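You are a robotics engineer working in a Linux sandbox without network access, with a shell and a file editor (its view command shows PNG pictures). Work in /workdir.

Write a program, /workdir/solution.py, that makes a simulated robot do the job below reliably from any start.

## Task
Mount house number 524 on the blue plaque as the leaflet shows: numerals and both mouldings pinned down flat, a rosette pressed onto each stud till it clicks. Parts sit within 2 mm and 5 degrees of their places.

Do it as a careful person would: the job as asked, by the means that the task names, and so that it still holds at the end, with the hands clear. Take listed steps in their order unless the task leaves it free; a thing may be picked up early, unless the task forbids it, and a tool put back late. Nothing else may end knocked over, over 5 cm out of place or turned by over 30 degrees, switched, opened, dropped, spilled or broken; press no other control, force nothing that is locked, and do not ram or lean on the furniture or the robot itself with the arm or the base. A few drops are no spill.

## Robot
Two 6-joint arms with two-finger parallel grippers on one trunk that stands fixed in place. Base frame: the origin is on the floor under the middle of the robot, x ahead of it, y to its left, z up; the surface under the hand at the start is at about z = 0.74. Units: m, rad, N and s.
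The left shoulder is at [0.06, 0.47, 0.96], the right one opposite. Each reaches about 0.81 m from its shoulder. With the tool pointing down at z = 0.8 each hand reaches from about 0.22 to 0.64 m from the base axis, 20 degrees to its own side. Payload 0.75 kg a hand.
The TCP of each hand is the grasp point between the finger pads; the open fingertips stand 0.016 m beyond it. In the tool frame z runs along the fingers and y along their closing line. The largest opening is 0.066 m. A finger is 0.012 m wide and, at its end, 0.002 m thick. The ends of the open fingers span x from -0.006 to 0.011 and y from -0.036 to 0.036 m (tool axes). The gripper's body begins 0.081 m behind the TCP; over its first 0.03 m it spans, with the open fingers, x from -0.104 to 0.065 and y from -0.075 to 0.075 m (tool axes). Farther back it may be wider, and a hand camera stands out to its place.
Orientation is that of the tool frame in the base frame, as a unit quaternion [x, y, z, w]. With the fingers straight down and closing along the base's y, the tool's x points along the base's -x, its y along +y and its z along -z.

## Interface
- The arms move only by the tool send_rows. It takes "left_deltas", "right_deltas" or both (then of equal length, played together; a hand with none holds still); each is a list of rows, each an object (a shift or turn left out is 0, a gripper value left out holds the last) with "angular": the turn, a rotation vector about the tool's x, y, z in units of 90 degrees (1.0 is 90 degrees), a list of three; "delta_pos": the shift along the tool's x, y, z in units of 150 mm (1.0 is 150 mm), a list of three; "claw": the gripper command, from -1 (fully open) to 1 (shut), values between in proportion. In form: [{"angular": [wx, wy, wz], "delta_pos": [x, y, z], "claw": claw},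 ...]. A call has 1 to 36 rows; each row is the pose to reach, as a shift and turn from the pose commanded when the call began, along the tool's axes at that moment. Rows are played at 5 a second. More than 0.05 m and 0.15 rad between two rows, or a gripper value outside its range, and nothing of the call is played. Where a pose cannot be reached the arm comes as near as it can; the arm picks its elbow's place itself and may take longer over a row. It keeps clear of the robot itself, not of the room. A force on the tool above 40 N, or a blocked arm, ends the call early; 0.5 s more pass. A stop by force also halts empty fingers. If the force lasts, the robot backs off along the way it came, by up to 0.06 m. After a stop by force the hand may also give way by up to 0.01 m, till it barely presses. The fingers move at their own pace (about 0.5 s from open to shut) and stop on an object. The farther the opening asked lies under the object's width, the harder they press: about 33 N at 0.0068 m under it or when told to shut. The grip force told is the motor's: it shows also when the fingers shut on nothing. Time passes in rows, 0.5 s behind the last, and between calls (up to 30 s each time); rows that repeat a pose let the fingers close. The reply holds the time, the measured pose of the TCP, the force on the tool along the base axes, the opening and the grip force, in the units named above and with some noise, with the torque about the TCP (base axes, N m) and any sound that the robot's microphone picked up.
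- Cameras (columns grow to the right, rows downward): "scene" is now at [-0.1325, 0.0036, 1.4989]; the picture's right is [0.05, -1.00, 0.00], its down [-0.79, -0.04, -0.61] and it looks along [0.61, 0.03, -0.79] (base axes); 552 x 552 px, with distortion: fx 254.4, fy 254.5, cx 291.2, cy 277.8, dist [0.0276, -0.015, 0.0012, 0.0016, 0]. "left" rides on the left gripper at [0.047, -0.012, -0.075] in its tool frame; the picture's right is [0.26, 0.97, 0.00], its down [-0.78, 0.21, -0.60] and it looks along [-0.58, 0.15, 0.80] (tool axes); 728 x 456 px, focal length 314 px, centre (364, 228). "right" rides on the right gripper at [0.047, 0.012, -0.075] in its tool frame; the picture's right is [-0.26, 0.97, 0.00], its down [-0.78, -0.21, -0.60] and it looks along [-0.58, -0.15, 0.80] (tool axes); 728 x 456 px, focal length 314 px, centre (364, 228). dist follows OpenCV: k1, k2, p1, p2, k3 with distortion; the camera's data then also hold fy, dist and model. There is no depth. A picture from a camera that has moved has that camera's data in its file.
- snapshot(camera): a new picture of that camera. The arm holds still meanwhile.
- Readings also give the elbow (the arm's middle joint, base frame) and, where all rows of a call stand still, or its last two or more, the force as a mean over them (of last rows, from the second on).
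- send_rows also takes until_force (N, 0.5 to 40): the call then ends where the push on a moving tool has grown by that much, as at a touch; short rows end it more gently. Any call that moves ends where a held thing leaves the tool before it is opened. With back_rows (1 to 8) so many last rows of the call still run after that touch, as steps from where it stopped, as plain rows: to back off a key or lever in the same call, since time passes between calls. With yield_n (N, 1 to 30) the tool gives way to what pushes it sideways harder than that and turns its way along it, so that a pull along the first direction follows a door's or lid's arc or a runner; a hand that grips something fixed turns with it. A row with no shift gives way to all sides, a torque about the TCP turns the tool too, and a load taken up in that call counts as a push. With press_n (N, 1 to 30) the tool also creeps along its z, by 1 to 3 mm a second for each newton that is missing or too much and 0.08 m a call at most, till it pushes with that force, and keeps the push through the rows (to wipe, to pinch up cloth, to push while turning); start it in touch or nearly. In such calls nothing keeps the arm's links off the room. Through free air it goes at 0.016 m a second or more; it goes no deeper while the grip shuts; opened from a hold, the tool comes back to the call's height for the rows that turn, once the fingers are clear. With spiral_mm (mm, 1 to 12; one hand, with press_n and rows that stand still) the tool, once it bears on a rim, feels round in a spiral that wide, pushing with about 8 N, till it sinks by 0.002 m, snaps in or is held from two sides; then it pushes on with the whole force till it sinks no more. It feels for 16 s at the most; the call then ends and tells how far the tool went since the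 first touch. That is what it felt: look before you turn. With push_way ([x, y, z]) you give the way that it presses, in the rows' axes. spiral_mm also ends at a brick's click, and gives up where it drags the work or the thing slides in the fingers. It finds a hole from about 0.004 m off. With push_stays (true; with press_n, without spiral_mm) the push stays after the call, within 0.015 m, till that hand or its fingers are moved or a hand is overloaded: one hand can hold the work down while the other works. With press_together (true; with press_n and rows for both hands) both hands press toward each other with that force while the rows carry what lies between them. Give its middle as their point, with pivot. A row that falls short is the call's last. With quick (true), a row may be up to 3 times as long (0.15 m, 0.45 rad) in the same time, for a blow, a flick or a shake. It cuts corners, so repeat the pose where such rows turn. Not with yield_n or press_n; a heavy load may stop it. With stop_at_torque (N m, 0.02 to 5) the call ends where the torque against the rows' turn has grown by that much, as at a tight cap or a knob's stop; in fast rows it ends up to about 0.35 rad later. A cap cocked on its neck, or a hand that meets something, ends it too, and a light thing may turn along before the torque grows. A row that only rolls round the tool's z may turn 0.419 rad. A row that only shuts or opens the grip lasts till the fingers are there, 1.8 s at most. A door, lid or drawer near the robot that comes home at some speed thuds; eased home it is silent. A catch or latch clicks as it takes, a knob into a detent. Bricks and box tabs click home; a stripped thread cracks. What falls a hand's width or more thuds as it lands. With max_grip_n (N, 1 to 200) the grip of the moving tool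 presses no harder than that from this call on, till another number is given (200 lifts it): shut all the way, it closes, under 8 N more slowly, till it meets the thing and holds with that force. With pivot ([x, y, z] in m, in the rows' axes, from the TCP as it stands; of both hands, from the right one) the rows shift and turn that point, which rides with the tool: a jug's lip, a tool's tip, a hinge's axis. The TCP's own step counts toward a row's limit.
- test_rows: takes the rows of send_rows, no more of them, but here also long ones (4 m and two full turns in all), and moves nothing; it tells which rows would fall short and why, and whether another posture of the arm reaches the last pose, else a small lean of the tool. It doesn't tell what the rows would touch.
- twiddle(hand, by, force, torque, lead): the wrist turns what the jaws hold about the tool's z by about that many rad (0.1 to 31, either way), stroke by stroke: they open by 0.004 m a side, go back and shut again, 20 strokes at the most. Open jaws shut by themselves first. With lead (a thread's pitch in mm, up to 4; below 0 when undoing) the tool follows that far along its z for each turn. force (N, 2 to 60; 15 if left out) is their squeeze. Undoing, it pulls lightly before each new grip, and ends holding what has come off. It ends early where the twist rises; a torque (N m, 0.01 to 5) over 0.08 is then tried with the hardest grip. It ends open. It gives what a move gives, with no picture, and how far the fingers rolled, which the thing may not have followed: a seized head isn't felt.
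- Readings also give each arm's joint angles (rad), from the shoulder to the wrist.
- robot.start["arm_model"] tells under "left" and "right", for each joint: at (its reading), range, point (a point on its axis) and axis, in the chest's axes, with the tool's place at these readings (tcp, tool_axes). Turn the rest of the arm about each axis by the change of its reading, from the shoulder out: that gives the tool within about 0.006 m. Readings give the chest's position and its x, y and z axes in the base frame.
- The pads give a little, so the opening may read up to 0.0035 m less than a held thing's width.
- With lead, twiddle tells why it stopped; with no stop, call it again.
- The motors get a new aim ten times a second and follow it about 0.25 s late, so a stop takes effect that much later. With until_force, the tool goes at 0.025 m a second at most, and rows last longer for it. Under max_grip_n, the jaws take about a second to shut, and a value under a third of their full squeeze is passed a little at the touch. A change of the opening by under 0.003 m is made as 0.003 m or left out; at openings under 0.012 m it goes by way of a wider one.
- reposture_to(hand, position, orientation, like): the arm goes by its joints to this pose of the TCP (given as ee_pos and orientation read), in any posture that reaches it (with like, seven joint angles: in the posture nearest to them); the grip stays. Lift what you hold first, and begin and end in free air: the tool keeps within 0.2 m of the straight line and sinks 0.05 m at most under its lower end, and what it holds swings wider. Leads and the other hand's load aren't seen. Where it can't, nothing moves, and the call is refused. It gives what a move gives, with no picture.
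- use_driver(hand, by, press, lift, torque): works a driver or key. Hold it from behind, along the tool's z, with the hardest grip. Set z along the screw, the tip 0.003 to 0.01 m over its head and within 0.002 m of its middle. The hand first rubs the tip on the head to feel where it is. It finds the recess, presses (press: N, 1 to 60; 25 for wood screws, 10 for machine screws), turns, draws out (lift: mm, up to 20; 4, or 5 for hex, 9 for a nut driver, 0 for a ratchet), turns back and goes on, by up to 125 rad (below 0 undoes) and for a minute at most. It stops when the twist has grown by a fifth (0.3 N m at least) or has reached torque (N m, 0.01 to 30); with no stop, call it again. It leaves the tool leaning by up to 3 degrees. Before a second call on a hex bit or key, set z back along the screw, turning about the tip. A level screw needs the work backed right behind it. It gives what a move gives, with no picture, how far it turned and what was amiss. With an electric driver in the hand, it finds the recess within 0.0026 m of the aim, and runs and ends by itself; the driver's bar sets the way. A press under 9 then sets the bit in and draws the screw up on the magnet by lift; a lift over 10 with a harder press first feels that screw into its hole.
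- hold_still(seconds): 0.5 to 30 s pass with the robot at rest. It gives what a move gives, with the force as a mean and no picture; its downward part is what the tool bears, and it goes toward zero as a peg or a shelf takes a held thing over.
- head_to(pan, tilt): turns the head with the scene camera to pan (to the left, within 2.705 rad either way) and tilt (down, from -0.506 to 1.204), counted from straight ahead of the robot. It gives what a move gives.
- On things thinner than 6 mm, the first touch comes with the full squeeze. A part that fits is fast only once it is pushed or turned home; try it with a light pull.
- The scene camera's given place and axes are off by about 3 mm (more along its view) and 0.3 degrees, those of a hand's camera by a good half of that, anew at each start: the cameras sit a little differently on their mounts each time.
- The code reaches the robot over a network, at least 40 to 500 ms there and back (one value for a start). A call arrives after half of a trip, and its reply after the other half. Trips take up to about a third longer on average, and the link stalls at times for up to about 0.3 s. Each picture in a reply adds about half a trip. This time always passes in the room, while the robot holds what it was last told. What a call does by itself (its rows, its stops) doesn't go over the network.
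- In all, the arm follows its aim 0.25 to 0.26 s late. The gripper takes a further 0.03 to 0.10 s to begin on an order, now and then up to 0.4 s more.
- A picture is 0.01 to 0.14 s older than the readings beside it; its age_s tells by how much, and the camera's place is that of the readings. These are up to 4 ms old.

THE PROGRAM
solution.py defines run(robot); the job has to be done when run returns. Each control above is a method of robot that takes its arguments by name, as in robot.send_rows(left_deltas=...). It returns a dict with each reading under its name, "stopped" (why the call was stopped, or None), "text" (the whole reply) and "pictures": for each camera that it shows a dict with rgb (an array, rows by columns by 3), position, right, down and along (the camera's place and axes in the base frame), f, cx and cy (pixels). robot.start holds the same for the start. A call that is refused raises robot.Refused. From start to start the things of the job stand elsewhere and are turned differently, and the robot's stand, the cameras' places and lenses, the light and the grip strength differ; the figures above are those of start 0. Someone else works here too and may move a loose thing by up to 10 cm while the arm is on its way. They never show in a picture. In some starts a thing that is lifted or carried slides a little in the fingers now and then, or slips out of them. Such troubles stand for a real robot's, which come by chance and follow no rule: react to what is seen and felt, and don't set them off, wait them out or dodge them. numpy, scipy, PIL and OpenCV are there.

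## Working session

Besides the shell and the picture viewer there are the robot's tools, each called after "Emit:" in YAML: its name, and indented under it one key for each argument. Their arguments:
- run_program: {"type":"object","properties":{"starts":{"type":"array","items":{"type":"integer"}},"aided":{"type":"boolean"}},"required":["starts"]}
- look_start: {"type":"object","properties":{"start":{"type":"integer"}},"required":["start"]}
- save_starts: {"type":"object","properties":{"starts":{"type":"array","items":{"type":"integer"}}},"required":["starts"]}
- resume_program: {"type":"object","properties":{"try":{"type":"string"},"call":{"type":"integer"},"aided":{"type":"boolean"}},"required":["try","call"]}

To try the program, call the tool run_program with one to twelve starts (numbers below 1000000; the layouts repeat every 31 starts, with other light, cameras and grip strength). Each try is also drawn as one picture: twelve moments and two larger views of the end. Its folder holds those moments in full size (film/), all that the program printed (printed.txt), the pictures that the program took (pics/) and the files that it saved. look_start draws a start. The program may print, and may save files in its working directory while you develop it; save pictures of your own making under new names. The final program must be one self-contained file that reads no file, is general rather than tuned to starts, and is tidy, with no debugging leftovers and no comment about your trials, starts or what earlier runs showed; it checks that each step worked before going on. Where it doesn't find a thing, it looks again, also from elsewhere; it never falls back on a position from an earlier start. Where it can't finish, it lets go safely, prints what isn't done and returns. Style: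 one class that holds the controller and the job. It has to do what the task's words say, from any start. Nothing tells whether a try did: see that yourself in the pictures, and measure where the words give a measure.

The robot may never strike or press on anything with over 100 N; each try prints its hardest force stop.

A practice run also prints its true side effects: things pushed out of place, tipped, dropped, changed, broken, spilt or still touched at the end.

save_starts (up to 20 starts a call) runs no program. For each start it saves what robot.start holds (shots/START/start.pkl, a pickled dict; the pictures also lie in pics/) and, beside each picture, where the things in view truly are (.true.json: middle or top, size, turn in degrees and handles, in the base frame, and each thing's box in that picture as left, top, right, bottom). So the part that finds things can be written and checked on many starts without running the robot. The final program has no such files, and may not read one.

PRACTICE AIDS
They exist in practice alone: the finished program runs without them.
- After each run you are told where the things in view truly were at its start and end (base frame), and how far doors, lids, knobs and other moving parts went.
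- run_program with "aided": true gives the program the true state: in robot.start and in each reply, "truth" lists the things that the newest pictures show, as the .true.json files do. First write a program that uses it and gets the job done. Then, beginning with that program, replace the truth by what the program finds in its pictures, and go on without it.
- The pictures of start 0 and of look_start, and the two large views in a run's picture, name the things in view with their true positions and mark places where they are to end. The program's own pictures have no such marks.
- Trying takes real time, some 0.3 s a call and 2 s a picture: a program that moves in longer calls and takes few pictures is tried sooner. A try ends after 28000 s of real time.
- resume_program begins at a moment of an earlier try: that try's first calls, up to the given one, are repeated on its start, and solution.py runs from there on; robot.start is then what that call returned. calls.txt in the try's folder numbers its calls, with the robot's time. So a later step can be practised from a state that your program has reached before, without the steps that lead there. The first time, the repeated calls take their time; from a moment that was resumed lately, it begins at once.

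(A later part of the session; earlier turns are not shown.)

```bash
cd /workdir && cat src/c_see.py
```

```text
    # ------------------------------------------------------------------ pictures

    @staticmethod
    def told_camera(picture):
        axes = np.array([picture["right"], picture["down"], picture["along"]]).T
        return pose(picture["position"], Rotation.from_matrix(axes).as_matrix())

    def look(self, camera):
        return self.make_view(camera, self.robot.snapshot(camera=camera)["pictures"][camera])

    def make_view(self, camera, picture):
        """An undistorted picture with its camera's pose and a mask of what the fingers leave free."""
        rgb, f, centre = picture["rgb"], picture["f"], np.array([picture["cx"], picture["cy"]])
        if picture.get("dist") is not None:
            lens = np.array([[f, 0, centre[0]], [0, picture.get("fy", f), centre[1]], [0, 0, 1]])
            ideal = np.array([[f, 0, centre[0]], [0, f, centre[1]], [0, 0, 1]])
            rgb = cv2.undistort(rgb, lens, np.array(picture["dist"], float), None, ideal)
        arm = self.arms.get(camera)
        view = SimpleNamespace(rgb=rgb.astype(np.float32), f=f, centre=centre, camera=self.told_camera(picture), arm=arm,
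                               free=np.pad(np.ones(np.subtract(rgb.shape[:2], 6), np.uint8), 3))
        if arm:
            view.q = self.joints(arm)
            view.camera = self.true_tool(arm, view.q) @ arm.mount
            view = self.without_fingers(view, self.gap(arm))
        return view

    def without(self, view, *bodies):
        """The view with convex bodies masked out, each given as its pose in the camera's frame and its points."""
        free = view.free.copy()
        for seen, points in bodies:
            points = points[carry(seen, points)[:, 2] > 0.01]
            if len(points):
                hull = cv2.convexHull(self.project(view, seen, points).round().astype(np.int32))
                cv2.fillConvexPoly(free, hull, 0)
                cv2.polylines(free, [hull], True, 0, 7)
        return SimpleNamespace(**{**vars(view), "free": free})

    def without_fingers(self, view, gap):
        return self.without(view, *[(inverse(view.arm.mount), (piece + [0, gap / 2, 0]) * [1, side, 1])
                                    for side in (1, -1) for piece in (BLADE, KNUCKLE)])

    def without_load(self, view):
        load = view.arm.load
        return self.without(view, (inverse(view.arm.mount) @ load.held, load.part.body)) if load else view

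    @staticmethod
    def project(view, seen, points):
        local = carry(seen, points)
        return local[..., :2] / np.maximum(local[..., 2:], 1e-3) * view.f + view.centre

    @staticmethod
    def sample(image, pixels):
        pixels = np.clip(pixels, -9, 9999).astype(np.float32)
        return cv2.remap(image, pixels[..., 0], pixels[..., 1], cv2.INTER_LINEAR)

    def top_view(self, view, seen, half, step):
        """The picture resampled on the plane z = 0 of a frame, its mask, and the place of each sample."""
        xs, ys = (np.arange(-n, n + 1) * step for n in np.round(np.array(half) / step))
        places = np.stack(np.broadcast_arrays(xs[None], ys[:, None], 0.0), -1)
        pixels = self.project(view, seen, places)
        return self.sample(view.rgb, pixels), self.sample(view.free, pixels) > 0, places

    def blank_view(self, arm):
        """What the hand's camera will have free, with the fingers open or round their load."""
        view = self.make_view(arm.hand, arm.first_picture)
        view.free[12:-12, 12:-12] = 1
        view.free = cv2.erode(view.free, np.ones((19, 19), np.uint8))
        return self.without_load(self.without_fingers(view, self.gap(arm) if arm.load else FULL_OPEN))

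    def clarity(self, view, cameras, points):
        """How well each of some points on the table would show from each of some camera poses, from 0 to 1."""
        rays = points - cameras[:, None, :3, 3]
        distance = np.linalg.norm(rays, axis=2)
        visible = self.sample(view.free, self.project(view, inverse(cameras), points)) > 0
        return visible * np.clip(-rays[..., 2] / distance * 3 - 1.1, 0, 1) * np.minimum(0.25 / distance, 1) ** 2

    def vantage(self, arm, points, worth, height, yaws=np.arange(0, 360, 45) * DEG):
        """An easy tool pose, with the fingertips so high above the table, that shows most of what is worth seeing."""
        x, y, yaw = (grid.ravel() for grid in np.meshgrid(np.arange(0.27, 0.66, 0.04), np.arange(-0.66, 0.67, 0.04), yaws))
        tools = np.vstack([flat(x, y, TABLE + height, yaw) @ pointing((0, 0, 0), 0, lean) for lean in (0, 0.3)])
        strain = self.strain(arm, tools)
        tools, strain = tools[strain < 2], strain[strain < 2]
        shown = self.clarity(self.blank_view(arm), tools @ arm.mount, points) @ worth
        turning = np.abs(wrap(heading(tools) - heading(self.true_tool(arm))))
        for best in np.argsort(-shown * (1 - 0.08 * strain - 0.03 * turning)):
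            if self.posture(arm, tools[best]) is not None:
                return tools[best]
        raise RuntimeError("no place to look from")

    # ------------------------------------------------------------------ fitting shapes to pictures

    def silhouette(self, view, seen, shape):
        """Points on the edges by which a shape shows against its background, their pixels and outward normals."""
        outward = -1
        if shape.solid is not None:
            solid = shape.solid[carry(seen, shape.solid)[:, 2] > 0.01]
            solid = solid if len(solid) > 2 else shape.solid
            order = cv2.convexHull(self.project(view, seen, solid).astype(np.float32), returnPoints=False)[:, 0]
            start, end, outward = solid[order], solid[np.roll(order, -1)], 1
        elif shape.lines is not None:
            start, end = shape.lines[:, 0], shape.lines[:, 1]
        else:
            start = at_height(shape.outline, 0)
            end = np.roll(start, -1, 0)
        counts = np.maximum(np.round(np.linalg.norm(end - start, axis=1) / shape.spacing), 1).astype(int)
        edge = np.repeat(np.arange(len(start)), counts)
        share = np.concatenate([(np.arange(n) + 0.5) / n for n in counts])
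        points, along = start[edge] + (end - start)[edge] * share[:, None], unit(end - start)[edge]
        if shape.thick:
            eye = inverse(seen)[:3, 3]
            facing = ((eye - points)[:, :2] * along[:, [1, 0]] * [1, -1]).sum(1) > 0
            foot = points - [0, 0, shape.thick]
            polygon, clear = (shape.outline / MM).astype(np.float32), facing.copy()
            for rise in (0.3, 0.65, 1.0):
                ray = (foot + (eye - foot) * rise * shape.thick / (eye[2] + shape.thick)) / MM
                clear &= [cv2.pointPolygonTest(polygon, (x, y), False) < 0 for x, y, _ in ray]
            points, along = np.where(facing[:, None], foot, points)[clear | ~facing], along[clear | ~facing]
        pixels = self.project(view, seen, points)
        tangent = unit(self.project(view, seen, points + 1e-4 * along) - pixels)
        return points, pixels, outward * tangent[:, [1, 0]] * [1, -1]

    def find_edges(self, view, seen, shape, reach):
        """A shape's visible edge points, the pixels where the picture has those edges, their normals, and how plain they are."""
        points, pixels, normals = self.silhouette(view, seen, shape)
        visible = np.all([self.sample(view.free, (pixels + k * normals)[None])[0] > 0 for k in (-2, 2)], axis=0)
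        points, pixels, normals = points[visible], pixels[visible], normals[visible]
        if not visible.any():
            return points, pixels, normals, np.zeros(0)
        steps = np.arange(-reach - 3, reach + 3.1, 0.5)
        line = pixels[:, None] + steps[:, None] * normals[:, None]
        across = (normals[:, [1, 0]] * [1, -1])[:, None]
        profile = sum(self.sample(view.rgb, line + k * across) for k in (-1, 0, 1)) / 3
        slope = np.linalg.norm(ndimage.gaussian_filter1d(profile, 1.6, axis=1, order=1), axis=2)
        level = shape.cue(ndimage.gaussian_filter1d(profile, 1.2, axis=1))
        free = self.sample(view.free, line) > 0
        drop = (level[:, 2:-10] - level[:, 10:-2]) * free[:, 2:-10] * free[:, 10:-2]
        before, peak, after = slope[:, 5:-7], slope[:, 6:-6], slope[:, 7:-5]
        score = np.clip(drop, 0, 0.8) * (peak >= before) * (peak > after) * np.sqrt(peak)
        best = np.arange(len(pixels)), (score * np.exp(-(steps[6:-6] / reach) ** 2)).argmax(1)
        curve = np.minimum(before[best] + after[best] - 2 * peak[best], -1e-6)
        offset = steps[6:-6][best[1]] + np.clip(0.25 * (before[best] - after[best]) / curve, -0.5, 0.5)
        plain = np.clip((drop[best] - 0.08) / 0.25, 0, 1) * (score[best] > 0)
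        return points, pixels + offset[:, None] * normals, normals, plain

    @staticmethod
    def pixel_slopes(view, seen, points):
        """How the pixels of points move with a small shift and turn of their frame."""
        local = carry(seen, points)
        lens = np.zeros((len(points), 2, 3))
        lens[:, 0, 0] = lens[:, 1, 1] = 1
        lens[:, :, 2] = -local[:, :2] / local[:, 2:]
        shift = (lens * (view.f / local[:, 2, None, None])) @ seen[:3, :3]
        return np.concatenate([shift, np.cross(points[:, None], shift)], axis=2)

    def fit(self, pieces, guess, spread, reaches, marks=None, start=None):
        """Refines a thing's pose in the camera's frame on the edges of its pieces (view, shape, pose on the thing).

        A seventh unknown lets all edges swell a little, as light and blur make them do. The result tells what share
        of the edge points agree, and how many of them face each of the thing's four sides.
        """
        view, seen, swell = pieces[0][0], guess if start is None else start, 0.0
        stiffness = np.pad(np.linalg.inv(spread), (0, 1))
        for reach in reaches:
            edges = []
            for masked, outline, place in pieces:
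                points, found, normals, plain = self.find_edges(masked, seen @ place, outline, reach)
                edges.append((carry(place, points), found, normals, plain, np.full(len(points), outline.blur)))
            points, found, normals, plain, blur = (np.concatenate(column) for column in zip(*edges))
            for _ in range(4):
                misses = ((found - self.project(view, seen, points)) * normals).sum(1) - swell
                facing = (self.pixel_slopes(view, seen, points) * normals[:, :, None]).sum(1)
                miss, slopes = np.r_[misses, -swell], np.c_[np.pad(facing, ((0, 1), (0, 0))), np.ones(len(misses) + 1)]
                weight = np.r_[plain / (1 + (misses / (0.3 * reach)) ** 2) ** 2 / blur ** 2, 1 / 0.25 ** 2]
                if marks is not None:
                    off = marks[1] - self.project(view, seen, marks[0])
                    trust = 1 / (1 + (off ** 2).sum(1) / (0.5 * reach) ** 2) ** 2 / 0.25 ** 2
                    slopes = np.vstack([slopes, np.pad(self.pixel_slopes(view, seen, marks[0]).reshape(-1, 6), ((0, 0), (0, 1)))])
                    miss, weight = np.r_[miss, off.ravel()], np.r_[weight, np.repeat(trust, 2)]
                info = (slopes.T * weight) @ slopes
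                pull = (slopes.T * weight) @ miss - stiffness[:, :6] @ twist(inverse(guess) @ seen)
                step = np.linalg.solve(info + stiffness, pull)
                seen, swell = nudged(seen, step[:6]), swell + step[6]
        agree = (np.abs(misses) < 1.0) & (plain > 0.2)
        sides = (unit(facing[agree, :2]) @ np.array([(1, -1, 0, 0), (0, 0, 1, -1)]) > 0.6).sum(0)
        return SimpleNamespace(seen=seen, frame=view.camera @ seen, count=int(agree.sum()), sides=sides,
                               support=agree.sum() / max(len(agree), 1),
                               info=info[:6, :6] - np.outer(info[6, :6], info[6, :6]) / info[6, 6])

    def search(self, view, middle, half, shape, step, yaws, count=1):
        """The best matches of a shape's outline lying flat around a place: (score, pose), best first."""
        frame = pose(middle)
        rgb, free, places = self.top_view(view, inverse(view.camera) @ frame, half, step)
        level = shape.colour(rgb) * free
        radius = int(np.linalg.norm(shape.outline, axis=1).max() / step + shape.border / step + 2)
        size = [fft.next_fast_len(n + 2 * radius, True) for n in free.shape]
        spectra = [fft.rfft2(layer.astype(np.float32), size) for layer in (free, level, level ** 2)]
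        best, best_yaw = np.full(free.shape, -1.0), np.zeros(free.shape)
        for yaw in yaws:
            corners = carry(flat(0, 0, 0, yaw), at_height(shape.outline, 0))[:, :2]
            body = np.zeros((2 * radius + 1,) * 2, np.uint8)
            cv2.fillPoly(body, [np.round((radius - corners / step) * 16).astype(np.int32)], 1, shift=4)
            window = cv2.distanceTransform(1 - body, cv2.DIST_L2, 3) <= shape.border / step
            kernels = [fft.rfft2(layer.astype(np.float32), size) for layer in (window, body)]
            area, total, squares, inner, product = (
                fft.irfft2(spectra[i] * kernels[k], size)[radius:radius + free.shape[0], radius:radius + free.shape[1]]
                for i, k in ((0, 0), (1, 0), (2, 0), (0, 1), (1, 1)))
            area = np.maximum(area, 1)
            scatter = np.maximum(squares - total ** 2 / area, 0) + 0.05 ** 2 * area
            score = (product - total * inner / area) / np.sqrt(scatter * np.maximum(inner - inner ** 2 / area, 1))
            score *= np.clip(1.6 * area / window.sum(), 0, 1) * (0.85 + 0.15 * inner / body.sum())
            best_yaw[score > best] = yaw
            best = np.maximum(best, score)
        matches = []
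        for _ in range(count):
            peak = np.unravel_index(best.argmax(), best.shape)
            match = flat(*places[peak], best_yaw[peak])
            matches.append((best[peak], frame @ match))
            best[np.all(np.abs(carry(inverse(match), places)[..., :2]) < np.abs(shape.outline).max(0) * 0.6 + 8 * MM, axis=2)] = -1
        return matches

    def calibrate_mount(self, arm):
        """Finds how the camera sits on the hand from the edges of the fingers in its picture."""
        view = self.make_view(arm.hand, arm.first_picture)
        view.free[3:-3, 3:-3] = 1
        edges = BLADE_EDGES + [0, self.gap(arm) / 2, 0]
        fingers = shape(darkness, lines=np.r_[edges, edges[:, ::-1] * [1, -1, 1]], spacing=2 * MM)
        found = self.fit([(view, fingers, np.eye(4))], inverse(arm.told_mount), doubt(1.5, 0.12, arm.told_mount),
                         (18, 12, 8, 5, 3, 2, 2))
        if found.support > 0.6:
            arm.mount = inverse(found.seen)

    # ------------------------------------------------------------------ tracking the plaque

    def plaque(self, state=None):
        x, y, yaw = (self.state if state is None else state)[20:]
        return flat(x, y, FACE, yaw)

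    def reset_plaque(self, frame, shift, turn):
        self.state[20:] = frame[0, 3], frame[1, 3], heading(frame)
        self.spread[20:], self.spread[:, 20:] = 0, 0
        self.loosen_plaque(shift, turn)

    def loosen_plaque(self, shift, turn):
        self.spread[20:, 20:] += np.diag(np.array([shift, shift, turn]) ** 2)

    def expected_plaque(self, view, state):
        """The plaque's pose in the camera's frame for a state, and how it changes with the state."""
        def seen(trial):
            return inverse(self.true_tool(view.arm, view.q, trial) @ view.arm.mount) @ self.plaque(trial)

        middle, slopes = seen(state), np.zeros((6, len(state)))
        for i in np.r_[view.arm.slot, 20:23]:
            slopes[:, i] = twist(inverse(middle) @ seen(state + 1e-5 * np.eye(len(state))[i])) / 1e-5
        return middle, slopes

    def uncovered(self, points):
        """Those of some points on the plaque that no mounted part covers."""
        pins = [carry(step.seat, pin)[:2] for step in self.steps if step.done for pin in step.part.pins]
        return points[[all(np.linalg.norm(point[:2] - pin) > 3 * MM for pin in pins) for point in points]]

    def find_rings(self, view, seen):
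        """Pixels of all that looks like a brass ring on the plaque's face."""
        step = 0.4 * MM
        rgb, free, places = self.top_view(view, seen, (0.15, 0.1), step)
        radius = np.hypot(*np.mgrid[-16:17, -16:17]) * step
        ring = cv2.GaussianBlur(((radius < 4.7 * MM) - 1.1 * (radius < 2.5 * MM)).astype(np.float32), (0, 0), 1.3)
        score = np.pad(cv2.matchTemplate(rgb[..., 0], ring, cv2.TM_CCOEFF_NORMED), 16)
        peaks = (score == ndimage.maximum_filter(score, 15)) & (score > 0.7) & ndimage.minimum_filter(free, 21)
        found = []
        for row, col in np.argwhere(peaks):
            lines = score[row, col - 1:col + 2], score[row - 1:row + 2, col]
            shift = [(a - c) / min(2 * (a + c - 2 * b), -1e-9) for a, b, c in lines]
            found.append(places[row, col] + np.r_[shift, 0] * step)
        return self.project(view, seen, np.array(found).reshape(-1, 3))

    def match_rings(self, view, holes, guess, spread):
        """Pairs the rings in a picture with the plaque's holes: the pose that this gives, and the pairs."""
        pixels, stiffness = self.find_rings(view, guess), np.linalg.inv(spread)
        best = (0.0, guess, (holes[:0], pixels[:0]))
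        for first in np.ndindex(len(holes), len(pixels)):
            pairs, seen = [first], guess
            while True:
                rings, found = (list(side) for side in zip(*pairs))
                slopes = self.pixel_slopes(view, seen, holes)
                used = slopes[rings].reshape(-1, 6) / 0.5
                unsure = np.linalg.inv(used.T @ used + stiffness)
                for _ in range(3):
                    miss = (pixels[found] - self.project(view, seen, holes[rings])).ravel() / 0.5
                    seen = nudged(seen, unsure @ (used.T @ miss - stiffness @ twist(inverse(guess) @ seen)))
                moved = twist(inverse(guess) @ seen)
                score = 14 * len(pairs) - moved @ stiffness @ moved - miss @ miss
                if score > best[0]:
                    best = (score, seen, (holes[rings], pixels[found]))
                off = pixels[None] - self.project(view, seen, holes)[:, None]
                gates = np.linalg.inv(slopes @ unsure @ slopes.transpose(0, 2, 1) + 0.8 ** 2 * np.eye(2))
                cost = np.einsum("rpi,rij,rpj->rp", off, gates, off)
                cost[rings], cost[:, found] = np.inf, np.inf
                if score < -16 or cost.min() > 12:
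                    break
                pairs.append(np.unravel_index(cost.argmin(), cost.shape))
        return best[1:]

    def measure_plaque(self, view):
        """Fits the plaque, by its rings, rim, studs and mounted numerals, to a hand's picture; None if that is not sure."""
        guess, slopes = self.expected_plaque(view, self.state)
        wobble = doubt(0.5, 0.15, inverse(view.arm.mount @ guess))
        spread = slopes @ self.spread @ slopes.T + wobble
        mounted = [step for step in self.steps if step.done]
        view = self.without_load(view)
        bare = self.without(view, *[(guess @ step.seat, step.part.body) for step in mounted])
        start, marks = self.match_rings(bare, self.uncovered(RINGS), guess, spread)
        pieces = ([(bare, PLAQUE, np.eye(4))] + [(bare, STUD, pose(stud)) for stud in self.uncovered(STUDS)]
                  + [(view, step.part.shape, step.seat) for step in mounted if step.part.shape.solid is None])
        rings = len(marks[0])
        found = self.fit(pieces, guess, spread, (4, 3, 2) if rings > 2 else (16, 11, 7, 5, 3, 2, 2), marks, start)
        found.guess, found.spread, found.wobble, found.rings = guess, spread, wobble, rings
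        found.evidence = found.count + 20 * rings
        lengthwise = rings > 0 or found.sides[:2].sum() >= 6
        sure = rings >= 5 or (found.evidence >= 50 and found.support >= (0.4 if rings > 2 else 0.6) and lengthwise)
        return found if sure else None

    def learn_from(self, view, found):
        """Brings the arm's errors and the plaque's pose into line with a measurement (an iterated Kalman step)."""
        info = np.linalg.solve(np.eye(6) + found.info @ found.wobble, found.info)
        stiffness = np.linalg.inv(found.spread)
        held_back = np.linalg.pinv(found.info + 1e-3 * stiffness) @ stiffness @ twist(inverse(found.guess) @ found.seen)
        state = self.state
        for _ in range(3):
            middle, slopes = self.expected_plaque(view, state)
            gain = self.spread @ slopes.T @ np.linalg.solve(np.eye(6) + info @ slopes @ self.spread @ slopes.T, info)
            state = self.state + gain @ (twist(inverse(middle) @ found.seen) + held_back + slopes @ (state - self.state))
        self.state = state
        self.spread = self.spread - gain @ slopes @ self.spread
        self.spread = (self.spread + self.spread.T) / 2
        self.spread[view.arm.slot, view.arm.slot] += np.diag([0.5e-3] * 6 + [0] * 4) ** 2
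        self.loosen_plaque(1 * MM, 0.25 * DEG)
        view.camera = self.true_tool(view.arm, view.q) @ view.arm.mount

    def sight_plaque(self, view):
        found = self.measure_plaque(view)
        if found:
            self.learn_from(view, found)
        return found is not None

    def settle_on_plaque(self, view, frame):
        """Measures the plaque from a rough pose, trying it both ways round."""
        before, tries = (self.state.copy(), self.spread.copy()), []
        for turn in (0, np.pi):
            self.reset_plaque(frame @ flat(0, 0, 0, turn), 7 * MM, 3 * DEG)
            found = self.measure_plaque(view)
            tries.append((found.evidence if found else 0, turn, found))
        worse, (evidence, turn, found) = sorted(tries, key=lambda entry: entry[0])
        if evidence < worse[0] + 25:
            self.state, self.spread = before
            return False
        self.reset_plaque(frame @ flat(0, 0, 0, turn), 7 * MM, 3 * DEG)
        self.learn_from(view, found)
        return True

    def survey(self):
        """Finds the trays and, roughly, the plaque with the head's camera; returns the plaque's pose."""
        for arm in self.arms.values():
            self.park(arm)
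        for pan in (None, 0.0, 0.4, -0.4):
            if pan is not None:
                self.now = self.robot.head_to(pan=pan, tilt=0.9)
            view = self.look("scene")
            score, frame = self.search(view, (0.45, 0, FACE), (0.3, 0.55), PLAQUE, 5 * MM, np.arange(0, 180, 4) * DEG)[0]
            if score > 0.5:
                break
        else:
            raise RuntimeError("the plaque is not to be seen")
        for hand, tray in TRAYS.items():
            middle = (0.52, 0.75 * self.arms[hand].shoulder[1], TABLE + 0.012)
            self.trays[hand] = self.search(view, middle, (0.3, 0.3), tray, 5 * MM, np.arange(0, 180, 5) * DEG)[0][1]
        spread = doubt((10, 10, 0.1), (0.01, 0.01, 6))
        return self.fit([(view, PLAQUE, np.eye(4))], inverse(view.camera) @ frame, spread, (4, 3, 2)).frame

    def view_plaque(self, arm, rough, height, yaws=np.arange(0, 360, 45) * DEG):
        points = carry(rough, np.vstack([RINGS, RINGS, STUDS, at_height(BOARD, 0)]))
        self.travel(arm, self.vantage(arm, points, np.ones(len(points)), height, yaws))
        view = self.look(arm.hand)
        if arm.load:
            self.check_load(view)
        return view

    def find_plaque(self, arm, rough=None):
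        """Looks for the plaque where it should be, then round about, then with the head, till it is measured."""
        for attempt, height in enumerate((0.11, 0.15, 0.13, 0.09, 0.17, 0.12)):
            if attempt in (2, 4):
                rough = self.survey()
            view = self.view_plaque(arm, self.plaque() if rough is None else rough, height)
            if rough is None and self.sight_plaque(view):
                return
            middle = (self.plaque() if rough is None else rough)[:3, 3]
            score, frame = self.search(self.without_load(view), middle, (0.3, 0.3), PLAQUE, 4 * MM, np.arange(0, 180, 3) * DEG)[0]
            rough = frame if score > 0.55 else rough
            if rough is not None and self.settle_on_plaque(view, rough):
                return
        raise RuntimeError("the plaque could not be measured")

    def calibrate(self, arm, rough=None):
        """Learns an arm's errors from several views of the plaque."""
        self.find_plaque(arm, rough)
        first = heading(self.true_tool(arm) @ FINGERS_DOWN)
        for height, turn in ((0.08, 60), (0.15, -50), (0.07, 0)):
            yaws = first + (turn + np.array([-15, 0, 15])) * DEG
            self.sight_plaque(self.view_plaque(arm, self.plaque(), height, yaws))
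        arm.calibrated = True
```

```bash
cd /workdir && head -c 29000 src/d_job.py
```

```text
    # ------------------------------------------------------------------ drawing the plaque within reach

    def clearance_map(self, extra):
        """A function that tells how far points on the table lie from the trays, the robot's base and a further spot."""
        cell, corner = 5 * MM, np.array([0.0, -0.9])
        free = np.zeros((361, 201), np.uint8)
        free[:, int(TABLE_FREE[0] / cell):int(TABLE_FREE[1] / cell)] = 1
        things = [carry(frame, at_height(TRAYS[hand].outline, 0))[:, :2] for hand, frame in self.trays.items()]
        for outline in things + [extra]:
            cv2.fillConvexPoly(free, cv2.convexHull(np.round((outline - corner) / cell).astype(np.int32)), 0)
        distance = (cv2.distanceTransform(free, cv2.DIST_L2, 3) - cv2.distanceTransform(1 - free, cv2.DIST_L2, 3)) * cell
        return lambda points: self.sample(distance, (points[..., :2] - corner) / cell)

    @staticmethod
    def dragged(plaques, studs, shifts):
        """Where plaques end when each is drawn by a stud, about which it is free to turn."""
        places, yaws = carry(plaques, studs[:, None])[:, 0], heading(plaques)
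        bearing, radius = np.arctan2(studs[:, 1], studs[:, 0]), np.linalg.norm(studs, axis=1)
        for _ in range(12):
            across = np.cos(yaws + bearing) * shifts[:, 1] - np.sin(yaws + bearing) * shifts[:, 0]
            yaws = yaws + across / 12 * radius / (radius ** 2 + DRAG_RADIUS ** 2)
        return flat(*(places + shifts).T, yaws) @ flat(*(-studs).T, 0)

    @staticmethod
    def poking(arm, point, lean=None):
        """Tool pose that faces away from the shoulder with the fingertips at a point, leaning as little as it can."""
        away = (point - arm.shoulder)[:2]
        if lean is None:
            lean = np.arcsin(np.clip((np.linalg.norm(away) - 0.565) / 0.216, 0, 0.65))
        return pointing(point, np.arctan2(away[1], away[0]), lean)

    def strokes(self, plaques, clearance):
        """All strokes that may follow some poses of the plaque: whence, arm, stud, shift, outcome and cost."""
        arms, studs = list(self.arms.values()), self.uncovered(STUDS)
        shifts = np.vstack([at_height(circle(length), 0) for length in (0.04, 0.08, 0.12, 0.17, 0.23)])
        whence, arm, stud, shift = np.indices((len(plaques), len(arms), len(studs), len(shifts))).reshape(4, -1)
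        start = carry(plaques, studs)[whence, stud]
        ends = np.array([start, start + shifts[shift]])
        reach = np.linalg.norm((ends - np.array([each.shoulder for each in arms])[arm])[..., :2], axis=2)
        able = (reach.max(0) < 0.64) & (reach.min(0) > 0.36) & (ends[..., 0].min(0) > TABLE_FREE[0] + 0.055)
        whence, arm, stud, shift = whence[able], arm[able], studs[stud[able]], shifts[shift[able]]
        cost = 1 + 3 * np.linalg.norm(shift, axis=1) + (np.maximum(reach.max(0)[able] - 0.57, 0) / 0.06) ** 2
        margin = np.minimum(clearance(carry(plaques, RIM)).min(1), 0.02)[whence]
        for share in (0.25, 0.5, 0.75, 1):
            outcome = self.dragged(plaques[whence], stud, share * shift)
            cost += (np.maximum(margin - clearance(carry(outcome, RIM)).min(1), 0) / 0.012) ** 2
        return whence, [arms[i] for i in arm], stud, shift, outcome, cost

    def placing_strain(self, step, plaques, tools):
        """Strain of placing a part, for each pose of the plaque, each tool pose on the part and each way round."""
        seats = step.seat @ flat(0, 0, 0, step.part.turns)
        return self.strain(self.arms[step.part.hand], plaques[:, None, None] @ (seats @ tools[:, None]))

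    def hardship(self, step, lying, plaques):
        """For poses of the plaque: the strain of a step, and that of the later steps of the same arm."""
        def least(later, picking):
            tools = later.part.grips
            if later.part.snaps:
                tools, picking = tools[:len(LEANS[3:])], picking.reshape(-1, len(LEANS[3:])).min(0)
            return (self.placing_strain(later, plaques, tools).min(2) + picking).min(1)

        picking = self.strain(self.arms[step.part.hand], lying @ step.part.grips)
        picking -= picking.min()
        rest = [np.minimum(least(later, np.zeros(len(later.part.grips))), 4) for later in self.steps
                if later is not step and not later.done and later.part.hand == step.part.hand]
        away = np.linalg.norm((carry(plaques, step.seat[:3, 3]) - self.arms[step.part.hand].shoulder)[:, :2], axis=1)
        return np.minimum(least(step, picking), 8 + 20 * away), sum(rest)

    def plan_stroke(self, step, lying):
        """The first of up to two strokes that ease the coming steps most, or None if the plaque lies well enough."""
        plaques = self.plaque()[None]
        now, later = self.hardship(step, lying, plaques)
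        if now[0] < 1.2 or not len(self.uncovered(STUDS)):
            return None
        clearance = self.clearance_map(carry(lying, step.part.body)[:, :2])
        best, choice, spent, firsts = (2 * now + later)[0] - 0.3, None, np.zeros(1), None
        for _ in range(2):
            whence, arms, studs, shifts, plaques, cost = self.strokes(plaques, clearance)
            if not len(cost):
                break
            firsts = [firsts[i] for i in whence] if firsts else list(zip(arms, studs, shifts))
            now, later = self.hardship(step, lying, plaques)
            spent = spent[whence] + cost
            total = spent + 2 * now + later
            if total.min() < best:
                best, choice = total.min(), firsts[total.argmin()]
            keep = np.argsort(total)[:30]
            plaques, spent, firsts = plaques[keep], spent[keep], [firsts[i] for i in keep]
        return choice

    def drag(self, arm, stud, shift):
        """Draws the plaque over the table by a stud."""
        if not arm.calibrated:
            self.calibrate(arm)
        start = carry(self.plaque(), stud)
        lean = max(np.arccos(-self.poking(arm, point)[2, 2]) for point in (start, start + shift))

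        def at(height, share=0.0):
            return self.poking(arm, carry(self.plaque(), stud) + share * shift + (0, 0, height + 5 * MM * np.sin(lean)), lean)

        self.travel(arm, at(0.035))
        if not self.sight_plaque(self.look(arm.hand)):
            self.find_plaque(arm)
            if np.linalg.norm(carry(self.plaque(), stud) - start) > 0.01:
                return
            self.travel(arm, at(0.035))
        self.move(arm, at(0.014), stride=0.004, ease=True, learn=0.5, opening=0.028)
        self.creep(arm, at(-2 * MM), learn=0)
        self.set_fingers(arm, 0)
        before = self.true_tool(arm)
        try:
            if abs(self.gap(arm) - STUD_WIDTH) > 2 * MM:
                raise RuntimeError("the stud was missed")
            count = int(np.ceil(np.linalg.norm(shift) / 0.02))
            self.move(arm, *[at(-3 * MM, share) for share in np.arange(1, count + 1) / count], stride=0.008)
            self.relax(arm)
        finally:
            went = (carry(self.true_tool(arm), TIP) - carry(before, TIP)) * (1, 1, 0)
            self.reset_plaque(self.dragged(self.plaque()[None], stud[None], went[None])[0], 0.006, 0.08)
        self.set_fingers(arm, 0.028)
        self.find_plaque(arm)

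    # ------------------------------------------------------------------ finding and taking a part

    def refine(self, view, part, frame, spread, reaches=(14, 10, 7, 5, 3, 2, 2)):
        """Fits a part that lies at about a pose; the result's spread serves as that of the next look."""
        found = self.fit([(view, part.shape, np.eye(4))], inverse(view.camera) @ frame, spread, reaches)
        found.spread = np.linalg.inv(np.linalg.inv(spread) + found.info / 6) + doubt(0.7, 0.25)
        return found

    def is_spoken_for(self, frame):
        """Whether a place is that of a mounted part or of the hanger."""
        place = carry(inverse(self.plaque()), frame[:3, 3])
        taken = [(step.seat, step.part.shape.outline) for step in self.steps if step.done] + [(pose(HANGER), circle(0.008))]
        return any(np.all(np.abs(place - seat[:3, 3])[:2] < np.abs(outline).max(0) + 8 * MM) for seat, outline in taken)

    def spot(self, view, part, middle, half):
        """The best match of a loose part around a place in a view, or None."""
        radius = np.linalg.norm(part.shape.outline, axis=1).max()
        yaws = np.arange(0, 2 * np.pi / len(part.turns), 4 * MM / radius)
        best, best_rank = None, 0.0
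        for score, frame in self.search(view, (*middle[:2], part.rest - 0.004 * (part.shape.solid is not None)),
                                        (half, half), part.shape, 2 * MM, yaws, 6):
            if score < 0.5 or frame[0, 3] > TABLE_FREE[1] + 0.07 or self.is_spoken_for(frame):
                continue
            for tilt in part.tilts:
                guess = flat(*frame[:2, 3], part.rest, heading(frame)) @ pose(turn=(0, tilt, 0))
                ray = np.r_[unit(carry(inverse(guess), view.camera[:3, 3])), 0, 0, 0] * 8 * MM
                spread = doubt((4, 4, 1), (3, 3, 4) if part.shape.solid is None else (0.5, 0.5, 2)) + np.outer(ray, ray)
                found = self.refine(view, part, guess, spread, (8, 6, 4, 3, 2, 2))
                rank = score + found.support - 0.1 * bool(tilt)
                if found.support > 0.6 and rank > best_rank:
                    best, best_rank = found, rank
        return best

    def locate(self, arm, step):
        """Looks for a step's part: first where it was last seen and in its tray, then all over the arm's side."""
        x, y = np.meshgrid(np.arange(0.24, 0.78, 0.03), np.arange(-0.3, 0.7, 0.03) * np.sign(arm.shoulder[1]))
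        places = np.c_[x.ravel(), y.ravel(), np.full(x.size, step.part.rest)]
        in_tray = np.all(np.abs(carry(inverse(self.trays[arm.hand]), places))[:, :2] < TRAYS[arm.hand].outline[2], axis=1)
        worth = 1.0 + 20 * in_tray
        if step.last_seen is not None:
            worth += 100 * np.exp(-(np.linalg.norm((places - step.last_seen)[:, :2], axis=1) / 0.07) ** 2)
        for attempt in range(14):
            yaws = np.array([-25, 0, 25] if attempt < 3 else range(0, 360, 45)) * DEG
            self.travel(arm, self.vantage(arm, places, worth, (0.16, 0.19, 0.13)[attempt % 3], yaws))
            view = self.look(arm.hand)
            found = self.spot(view, step.part, carry(view.camera, np.array([0, -0.03, 0.28])), 0.28)
            if found:
                return found
            worth *= 1 - 0.85 * self.clarity(self.without_fingers(view, FULL_OPEN - 0.016), view.camera[None], places)[0]
        raise RuntimeError("the part is not to be found")

    def choose_grip(self, arm, step, lying):
        """The tool's pose on the part that is easiest both for taking and for placing it."""
        tools = step.part.grips
        cost = self.strain(arm, lying @ tools) + self.placing_strain(step, self.plaque()[None], tools)[0].min(1)
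        for best in np.argsort(cost)[:np.isfinite(cost).sum()]:
            if all(self.posture(arm, raised(lying @ tools[best], height)) is not None for height in (0, 0.06)):
                return tools[best]
        raise RuntimeError("no grip reaches both the part and its place")

    def peek(self, arm, part, lying, grip):
        """A pose over a part, turned as for gripping it, from which all of it shows."""
        back, height = (grid.ravel() for grid in np.meshgrid(np.arange(0, 0.17, 0.015), (0.035, 0.06, 0.09)))
        tool = lying @ grip
        along = unit(tool[:2, 0])
        tools = flat(back * along[0], back * along[1], height, 0) @ tool
        shown = (self.clarity(self.blank_view(arm), tools @ arm.mount, carry(lying, 1.15 * part.body)) > 0).mean(1)
        order = np.argsort(back + 2 * height - 2 * shown + 0.02 * self.strain(arm, tools))
        return next((tools[i] for i in order if self.posture(arm, tools[i]) is not None), raised(tool, 0.035))

    def levelled(self, frame):
        """A measured pose, set level if it is nearly so."""
        return flat(*frame[:3, 3], heading(frame)) if frame[2, 2] > np.cos(4 * DEG) else frame

    def pick(self, arm, step, found):
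        """Closes in on a part, looking twice more, takes it and lifts it."""
        part = step.part
        grip = self.choose_grip(arm, step, self.levelled(found.frame))
        self.travel(arm, self.peek(arm, part, self.levelled(found.frame), grip))
        view, rough = self.look(arm.hand), found
        found = self.refine(view, part, rough.frame, rough.spread + doubt(2, 0.4))
        if found.support < 0.7 or found.sides.min() < 2:
            found = self.spot(view, part, rough.frame[:3, 3], 0.16)
            if not found or found.sides.min() < 2:
                raise RuntimeError("the part is no longer where it was")
            turns = found.frame @ flat(0, 0, 0, part.turns)
            found.frame = turns[np.abs(wrap(heading(turns) - heading(rough.frame))).argmin()]
            if np.linalg.norm(twist(inverse(rough.frame) @ found.frame) * [1, 1, 1, 0.1, 0.1, 0.1]) > 0.02:
                return found
        step.last_seen = found.frame[:3, 3]
        self.move(arm, raised(self.levelled(found.frame) @ grip, 0.034), stride=0.012)
        self.move(arm, raised(self.levelled(found.frame) @ grip, 0.02), stride=0.003, ease=True, learn=0.5)
        found = self.refine(self.look(arm.hand), part, found.frame, found.spread)
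        if found.support < 0.6:
            raise RuntimeError("the part is no longer where it was")
        lying = self.levelled(found.frame)
        self.move(arm, lying @ grip, stride=0.003, ease=True, learn=0.4, opening=part.openings[0])
        if self.true_tool(arm)[2, 3] > (lying @ grip)[2, 3] + 1.5 * MM:
            self.creep(arm, lying @ grip, learn=0)
        self.set_fingers(arm, 0)
        if abs(self.gap(arm) - part.width) > 3.5 * MM:
            raise RuntimeError("the grip missed the part")
        miss = twist(inverse(self.true_tool(arm)) @ lying @ grip) * [1, 0, 1, 0, 1, 0]
        held = nudged(np.eye(4), miss) @ inverse(grip)
        arm.load = SimpleNamespace(part=part, held=held, taken=held, origin=lying)
        self.rise(arm)
        self.check_load(self.look(arm.hand))
        return None

    def check_load(self, view):
        """Measures how the part sits in the fingers; it may have slid between the pads."""
        arm = view.arm
        load, part = arm.load, arm.load.part
        if self.gap(arm) < part.width / 2:
            raise RuntimeError("the part has slipped out of the fingers")

        def attempt(start, millimetres, degrees):
            spread = doubt(millimetres, degrees, inverse(start) @ pose(TIP - (0, 0, 3 * MM)))
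            return self.refine(view, part, self.true_tool(arm, view.q) @ start, spread)

        def merit(found):
            return found.support + 0.15 * (found.sides[:2].max() >= 2)

        found = attempt(load.taken, *part.loose)
        if merit(found) < 0.95:
            starts = [pose(TIP + (x * MM, 0, z * MM), (0, turn * DEG, 0)) @ pose(-TIP) @ load.taken
                      for x, z in ((0, 0), (-6, 0), (6, 0), (0, 4), (0, -4)) for turn in (0, -7, 7, -16, 16)]
            slid = max((attempt(start, *part.loose) for start in starts), key=merit)
            if merit(slid) > merit(found) + 0.1:
                found, load.taken = slid, arm.mount @ slid.seen
            if found.support < 0.5:
                raise RuntimeError("the part cannot be made out in the fingers")
        load.held = arm.mount @ found.seen

    # ------------------------------------------------------------------ setting a part in

    def holding_at(self, arm, seat, height, offset=(0, 0), yaw=0.0):
        """The tool's pose that has its load so high above a seat on the plaque."""
        return self.plaque() @ seat @ flat(*offset, height, yaw) @ inverse(arm.load.held)

    def pin_heights(self, seat, part, frame):
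        """How far the pins of a part at a pose stand above where they are when it is seated."""
        return (carry(inverse(self.plaque() @ seat) @ frame, part.pins) - part.pins)[:, 2]

    def load_height(self, arm, seat):
        return self.pin_heights(seat, arm.load.part, self.true_tool(arm) @ arm.load.held)

    def watch(self, arm, seat=None):
        """Measures the load in the fingers and the plaque under it; tells whether the plaque was seen."""
        view = self.look(arm.hand)
        self.check_load(view)
        seen = self.sight_plaque(view)
        if seen and seat is not None and arm.load.part is MOULDING and self.load_height(arm, seat).mean() > 6.5 * MM:
            self.measure_standing(view)
        return seen

    def lower(self, arm, seat, offset, *aims):
        """Lowers the load to one height over its seat after the other, till it stands on something; returns its height."""
        for aim in aims:
            self.creep(arm, self.holding_at(arm, seat, aim, offset), learn=0)
            height = self.load_height(arm, seat).mean()
            if height > aim + 3 * MM:
                break
        return height

    def bear_down(self, arm):
        """Pushes straight down, harder and harder, till something snaps."""
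        for force in (12, 18, 23, 28):
            if not self.snapped:
                self.follow(arm, [self.joints(arm)], force=force)

    def wiggle(self, arm, seat, offset, height):
        """Turns and shifts a part that stands on its pins to and fro under a light push, so that they find their holes."""
        pins = arm.load.part.pins
        line = (pins[1] - pins[0])[:2]
        phases = np.linspace(0, 1, 25)[1:]
        self.move(arm, *[self.holding_at(arm, seat, height, offset + 2 * MM * np.sin(2 * np.pi * phase) * unit(line),
                                         5 * MM / np.linalg.norm(line) * np.sin(6 * np.pi * phase)) for phase in phases], force=5)

    def measure_standing(self, view):
        """Only one end of a held moulding shows. Standing on both pins it is level, which tells how far it has slid."""
        load = view.arm.load
        frame = self.true_tool(view.arm, view.q) @ load.held
        level = raised(frame @ pose(turn=(0, frame[2, 0], 0)), FACE - load.part.pins[0, 2] - frame[2, 3])
        found = self.refine(view, load.part, level, doubt((8, 0.5, 0.2), (0.3, 0.05, 0.4)))
        if found.support > 0.6 and found.sides[:2].max() >= 2:
            load.taken = load.held = view.arm.mount @ found.seen

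    def engage(self, arm, seat):
        """Brings the load from just above its seat into it, feeling round for the holes if it stands on them."""
        part = arm.load.part
        for offset in FEELERS:
            self.creep(arm, self.holding_at(arm, seat, part.entry + 5 * MM, offset))
            self.watch(arm)
            self.snapped = False
            if part.snaps:
                self.lower(arm, seat, offset, 4.5 * MM, 1 * MM)
                if self.snapped or self.load_height(arm, seat).max() < 5.2 * MM:
                    self.bear_down(arm)
                    return
            else:
                height = self.lower(arm, seat, offset, 8.5 * MM, 4 * MM, -2 * MM)
                if height > 2.5 * MM:
                    self.wiggle(arm, seat, offset, height)
                    self.lower(arm, seat, offset, 4 * MM, -2 * MM)
                self.loosen_plaque(1.5 * MM, 0.4 * DEG)
                self.watch(arm, seat)
                if self.load_height(arm, seat).max() < 4.5 * MM:
                    return
            self.move(arm, self.holding_at(arm, seat, part.entry + 0.016), stride=0.004, ease=True)
            self.loosen_plaque(1.5 * MM, 0.4 * DEG)
            if not self.watch(arm):
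                break
        raise RuntimeError("the part did not find its place")

    def place(self, arm, step):
        """Carries the load to its place, sets it in and lets go."""
        for attempt in range(3):
            strain = self.placing_strain(step, self.plaque()[None], inverse(arm.load.held)[None])[0, 0]
            seat = step.seat @ flat(0, 0, 0, step.part.turns[strain.argmin()])
            if self.posture(arm, self.holding_at(arm, seat, 0)) is None:
                self.put_down(arm, step)
                raise RuntimeError("its place is out of reach")
            self.travel(arm, self.holding_at(arm, seat, 0.048))
            before = self.plaque()
            if self.watch(arm) or attempt == 2:
                break
            self.find_plaque(arm)
            if np.linalg.norm((self.plaque() - before)[:2, 3]) < 4 * MM:
                self.travel(arm, self.holding_at(arm, seat, 0.048))
                break
        self.move(arm, self.holding_at(arm, seat, step.part.entry + 0.016), stride=0.004, ease=True, learn=0.5)
        self.engage(arm, seat)
        step.last_seen = carry(self.plaque(), step.seat[:3, 3])
        self.let_go(arm)

    def let_go(self, arm):
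        self.relax(arm)
        opening, arm.load = arm.load.part.openings[1], None
        self.set_fingers(arm, opening)
        self.loosen_plaque(2 * MM, 0.5 * DEG)
        self.rise(arm)

    def put_down(self, arm, step):
        """Sets the load back where it was taken."""
        goal = arm.load.origin @ inverse(arm.load.held)
        self.travel(arm, raised(goal, 0.028))
        self.creep(arm, raised(goal, 0.014))
        self.creep(arm, raised(goal, 0.002), learn=0)
        step.last_seen = arm.load.origin[:3, 3]
        self.let_go(arm)

    def press(self, arm, point):
        """Presses on a point with the shut fingertips till something snaps; returns their height above the point."""
        self.travel(arm, self.poking(arm, point + (0, 0, 0.04)))
        self.sight_plaque(self.look(arm.hand))
        self.move(arm, self.poking(arm, point + (0, 0, 0.012)), stride=0.004, ease=True, learn=0.5, opening=0)
        self.snapped = False
        self.creep(arm, self.poking(arm, point), learn=0)
        self.bear_down(arm)
        self.relax(arm)
        height = self.tip_height(self.true_tool(arm)) - point[2]
        self.loosen_plaque(2 * MM, 0.5 * DEG)
        self.rise(arm)
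        return height

    def inspect(self, arm, step):
        """Looks at a step's place: the part's pose there (None if it isn't near), and whether it is seated."""
        part, found = step.part, None
        for height in (0.07, 0.1, 0.085):
            points = carry(self.plaque() @ step.seat, part.body[::2])
            around = carry(self.plaque(), np.vstack([RINGS, RIM]))
            worth = np.r_[np.full(len(points), 3 / len(points)), np.full(len(around), 1 / len(around))]
            yaws = heading(self.true_tool(arm) @ FINGERS_DOWN) + np.array([-30, 0, 30]) * DEG * (1 + 2 * (height > 0.07))
            self.travel(arm, self.vantage(arm, np.vstack([points, around]), worth, height, yaws))
            view = self.look(arm.hand)
            if not self.sight_plaque(self.without(view, (inverse(view.camera) @ self.plaque() @ step.seat, part.body))):
                self.find_plaque(arm)
                continue
            view.camera = self.true_tool(arm, view.q) @ arm.mount
            seat = self.plaque() @ step.seat
            found = self.refine(view, part, seat, doubt((0.7, 0.7, 3), (0.5, 0.5, 1) if part.snaps else (3, 2, 1)))
            misses = carry(inverse(seat) @ found.frame, part.pins + (0, 0, 0.01)) - part.pins - (0, 0, 0.01)
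            if found.support > 0.7 and np.all(np.abs(misses) < np.array([1.8, 1.8, 2.0 if part.snaps else 3.0]) * MM):
                return found, True
            if found.support > 0.7 and height > 0.07:
                break
        return found if found and found.support > 0.7 else None, False

    # ------------------------------------------------------------------ the job

    def fetch(self, arm, step, found):
        """Finds a step's part, draws the plaque within reach if need be, and takes the part."""
        for _ in range(4):
            found = found or self.locate(arm, step)
            step.last_seen = found.frame[:3, 3]
            for _ in range(5):
                stroke = self.plan_stroke(step, self.levelled(found.frame))
                if stroke is None:
                    break
                self.drag(*stroke)
            found = self.pick(arm, step, found)
            if arm.load:
                return
        raise RuntimeError("the part does not lie still")

    def recover(self, step):
        """After a failed check: lets go of what is not held properly and lifts the hands."""
        for arm in self.arms.values():
            if arm.parked:
                continue
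            if arm.load and self.gap(arm) < arm.load.part.width / 2:
                step.last_seen, arm.load = self.true_tool(arm)[:3, 3], None
            self.relax(arm)
            if not arm.load and self.gap(arm) < FULL_OPEN - 0.005:
                self.set_fingers(arm, self.gap(arm) + 0.012)
            self.loosen_plaque(3 * MM, 1 * DEG)
            self.rise(arm)

    def mount(self, step):
        """Does one step of the leaflet and checks it, beginning anew when something fails."""
        arm, found, troubled = self.arms[step.part.hand], None, False
        for _ in range(9):
            try:
                if troubled:
                    troubled = False
                    self.recover(step)
                if not arm.calibrated:
                    self.calibrate(arm)
                if not arm.load:
                    lying, found = found, None
                    self.fetch(arm, step, lying)
                self.place(arm, step)
                clicked = self.snapped
                if step.part.snaps and not clicked:
                    clicked = self.press(arm, carry(self.plaque(), step.seat[:3, 3])) < 1.8 * MM or self.snapped
                found, seated = self.inspect(arm, step)
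                if seated or (step.part.snaps and clicked and found):
                    return True
                print(f"{step.name}: not seated; trying again")
            except (RuntimeError, self.robot.Refused) as trouble:
                print(f"{step.name}: {trouble}; trying again")
                troubled = True
        return False

    def finish(self, step):
        """Lays down what is still held and takes both hands away."""
        for arm in self.arms.values():
            try:
                self.recover(step)
                if arm.load:
                    self.put_down(arm, step)
                self.park(arm)
            except (RuntimeError, self.robot.Refused) as trouble:
                print(f"The {arm.hand} hand could not be cleared: {trouble}")

    def work(self):
        for arm in self.arms.values():
            self.calibrate_mount(arm)
        step = self.steps[0]
        try:
            self.calibrate(self.arms["left"], self.survey())
            for step in self.steps:
                step.done = self.mount(step)
                if not step.done:
                    break
                print(f"{step.name}: mounted")
        except (RuntimeError, self.robot.Refused) as trouble:
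            print(f"Stopped: {trouble}")
        self.finish(step)
        missing = [step.name for step in self.steps if not step.done]
        print("Not done: " + ", ".join(missing) if missing else "House number 524 is mounted.")


def run(robot):
    Mounter(robot).work()
```

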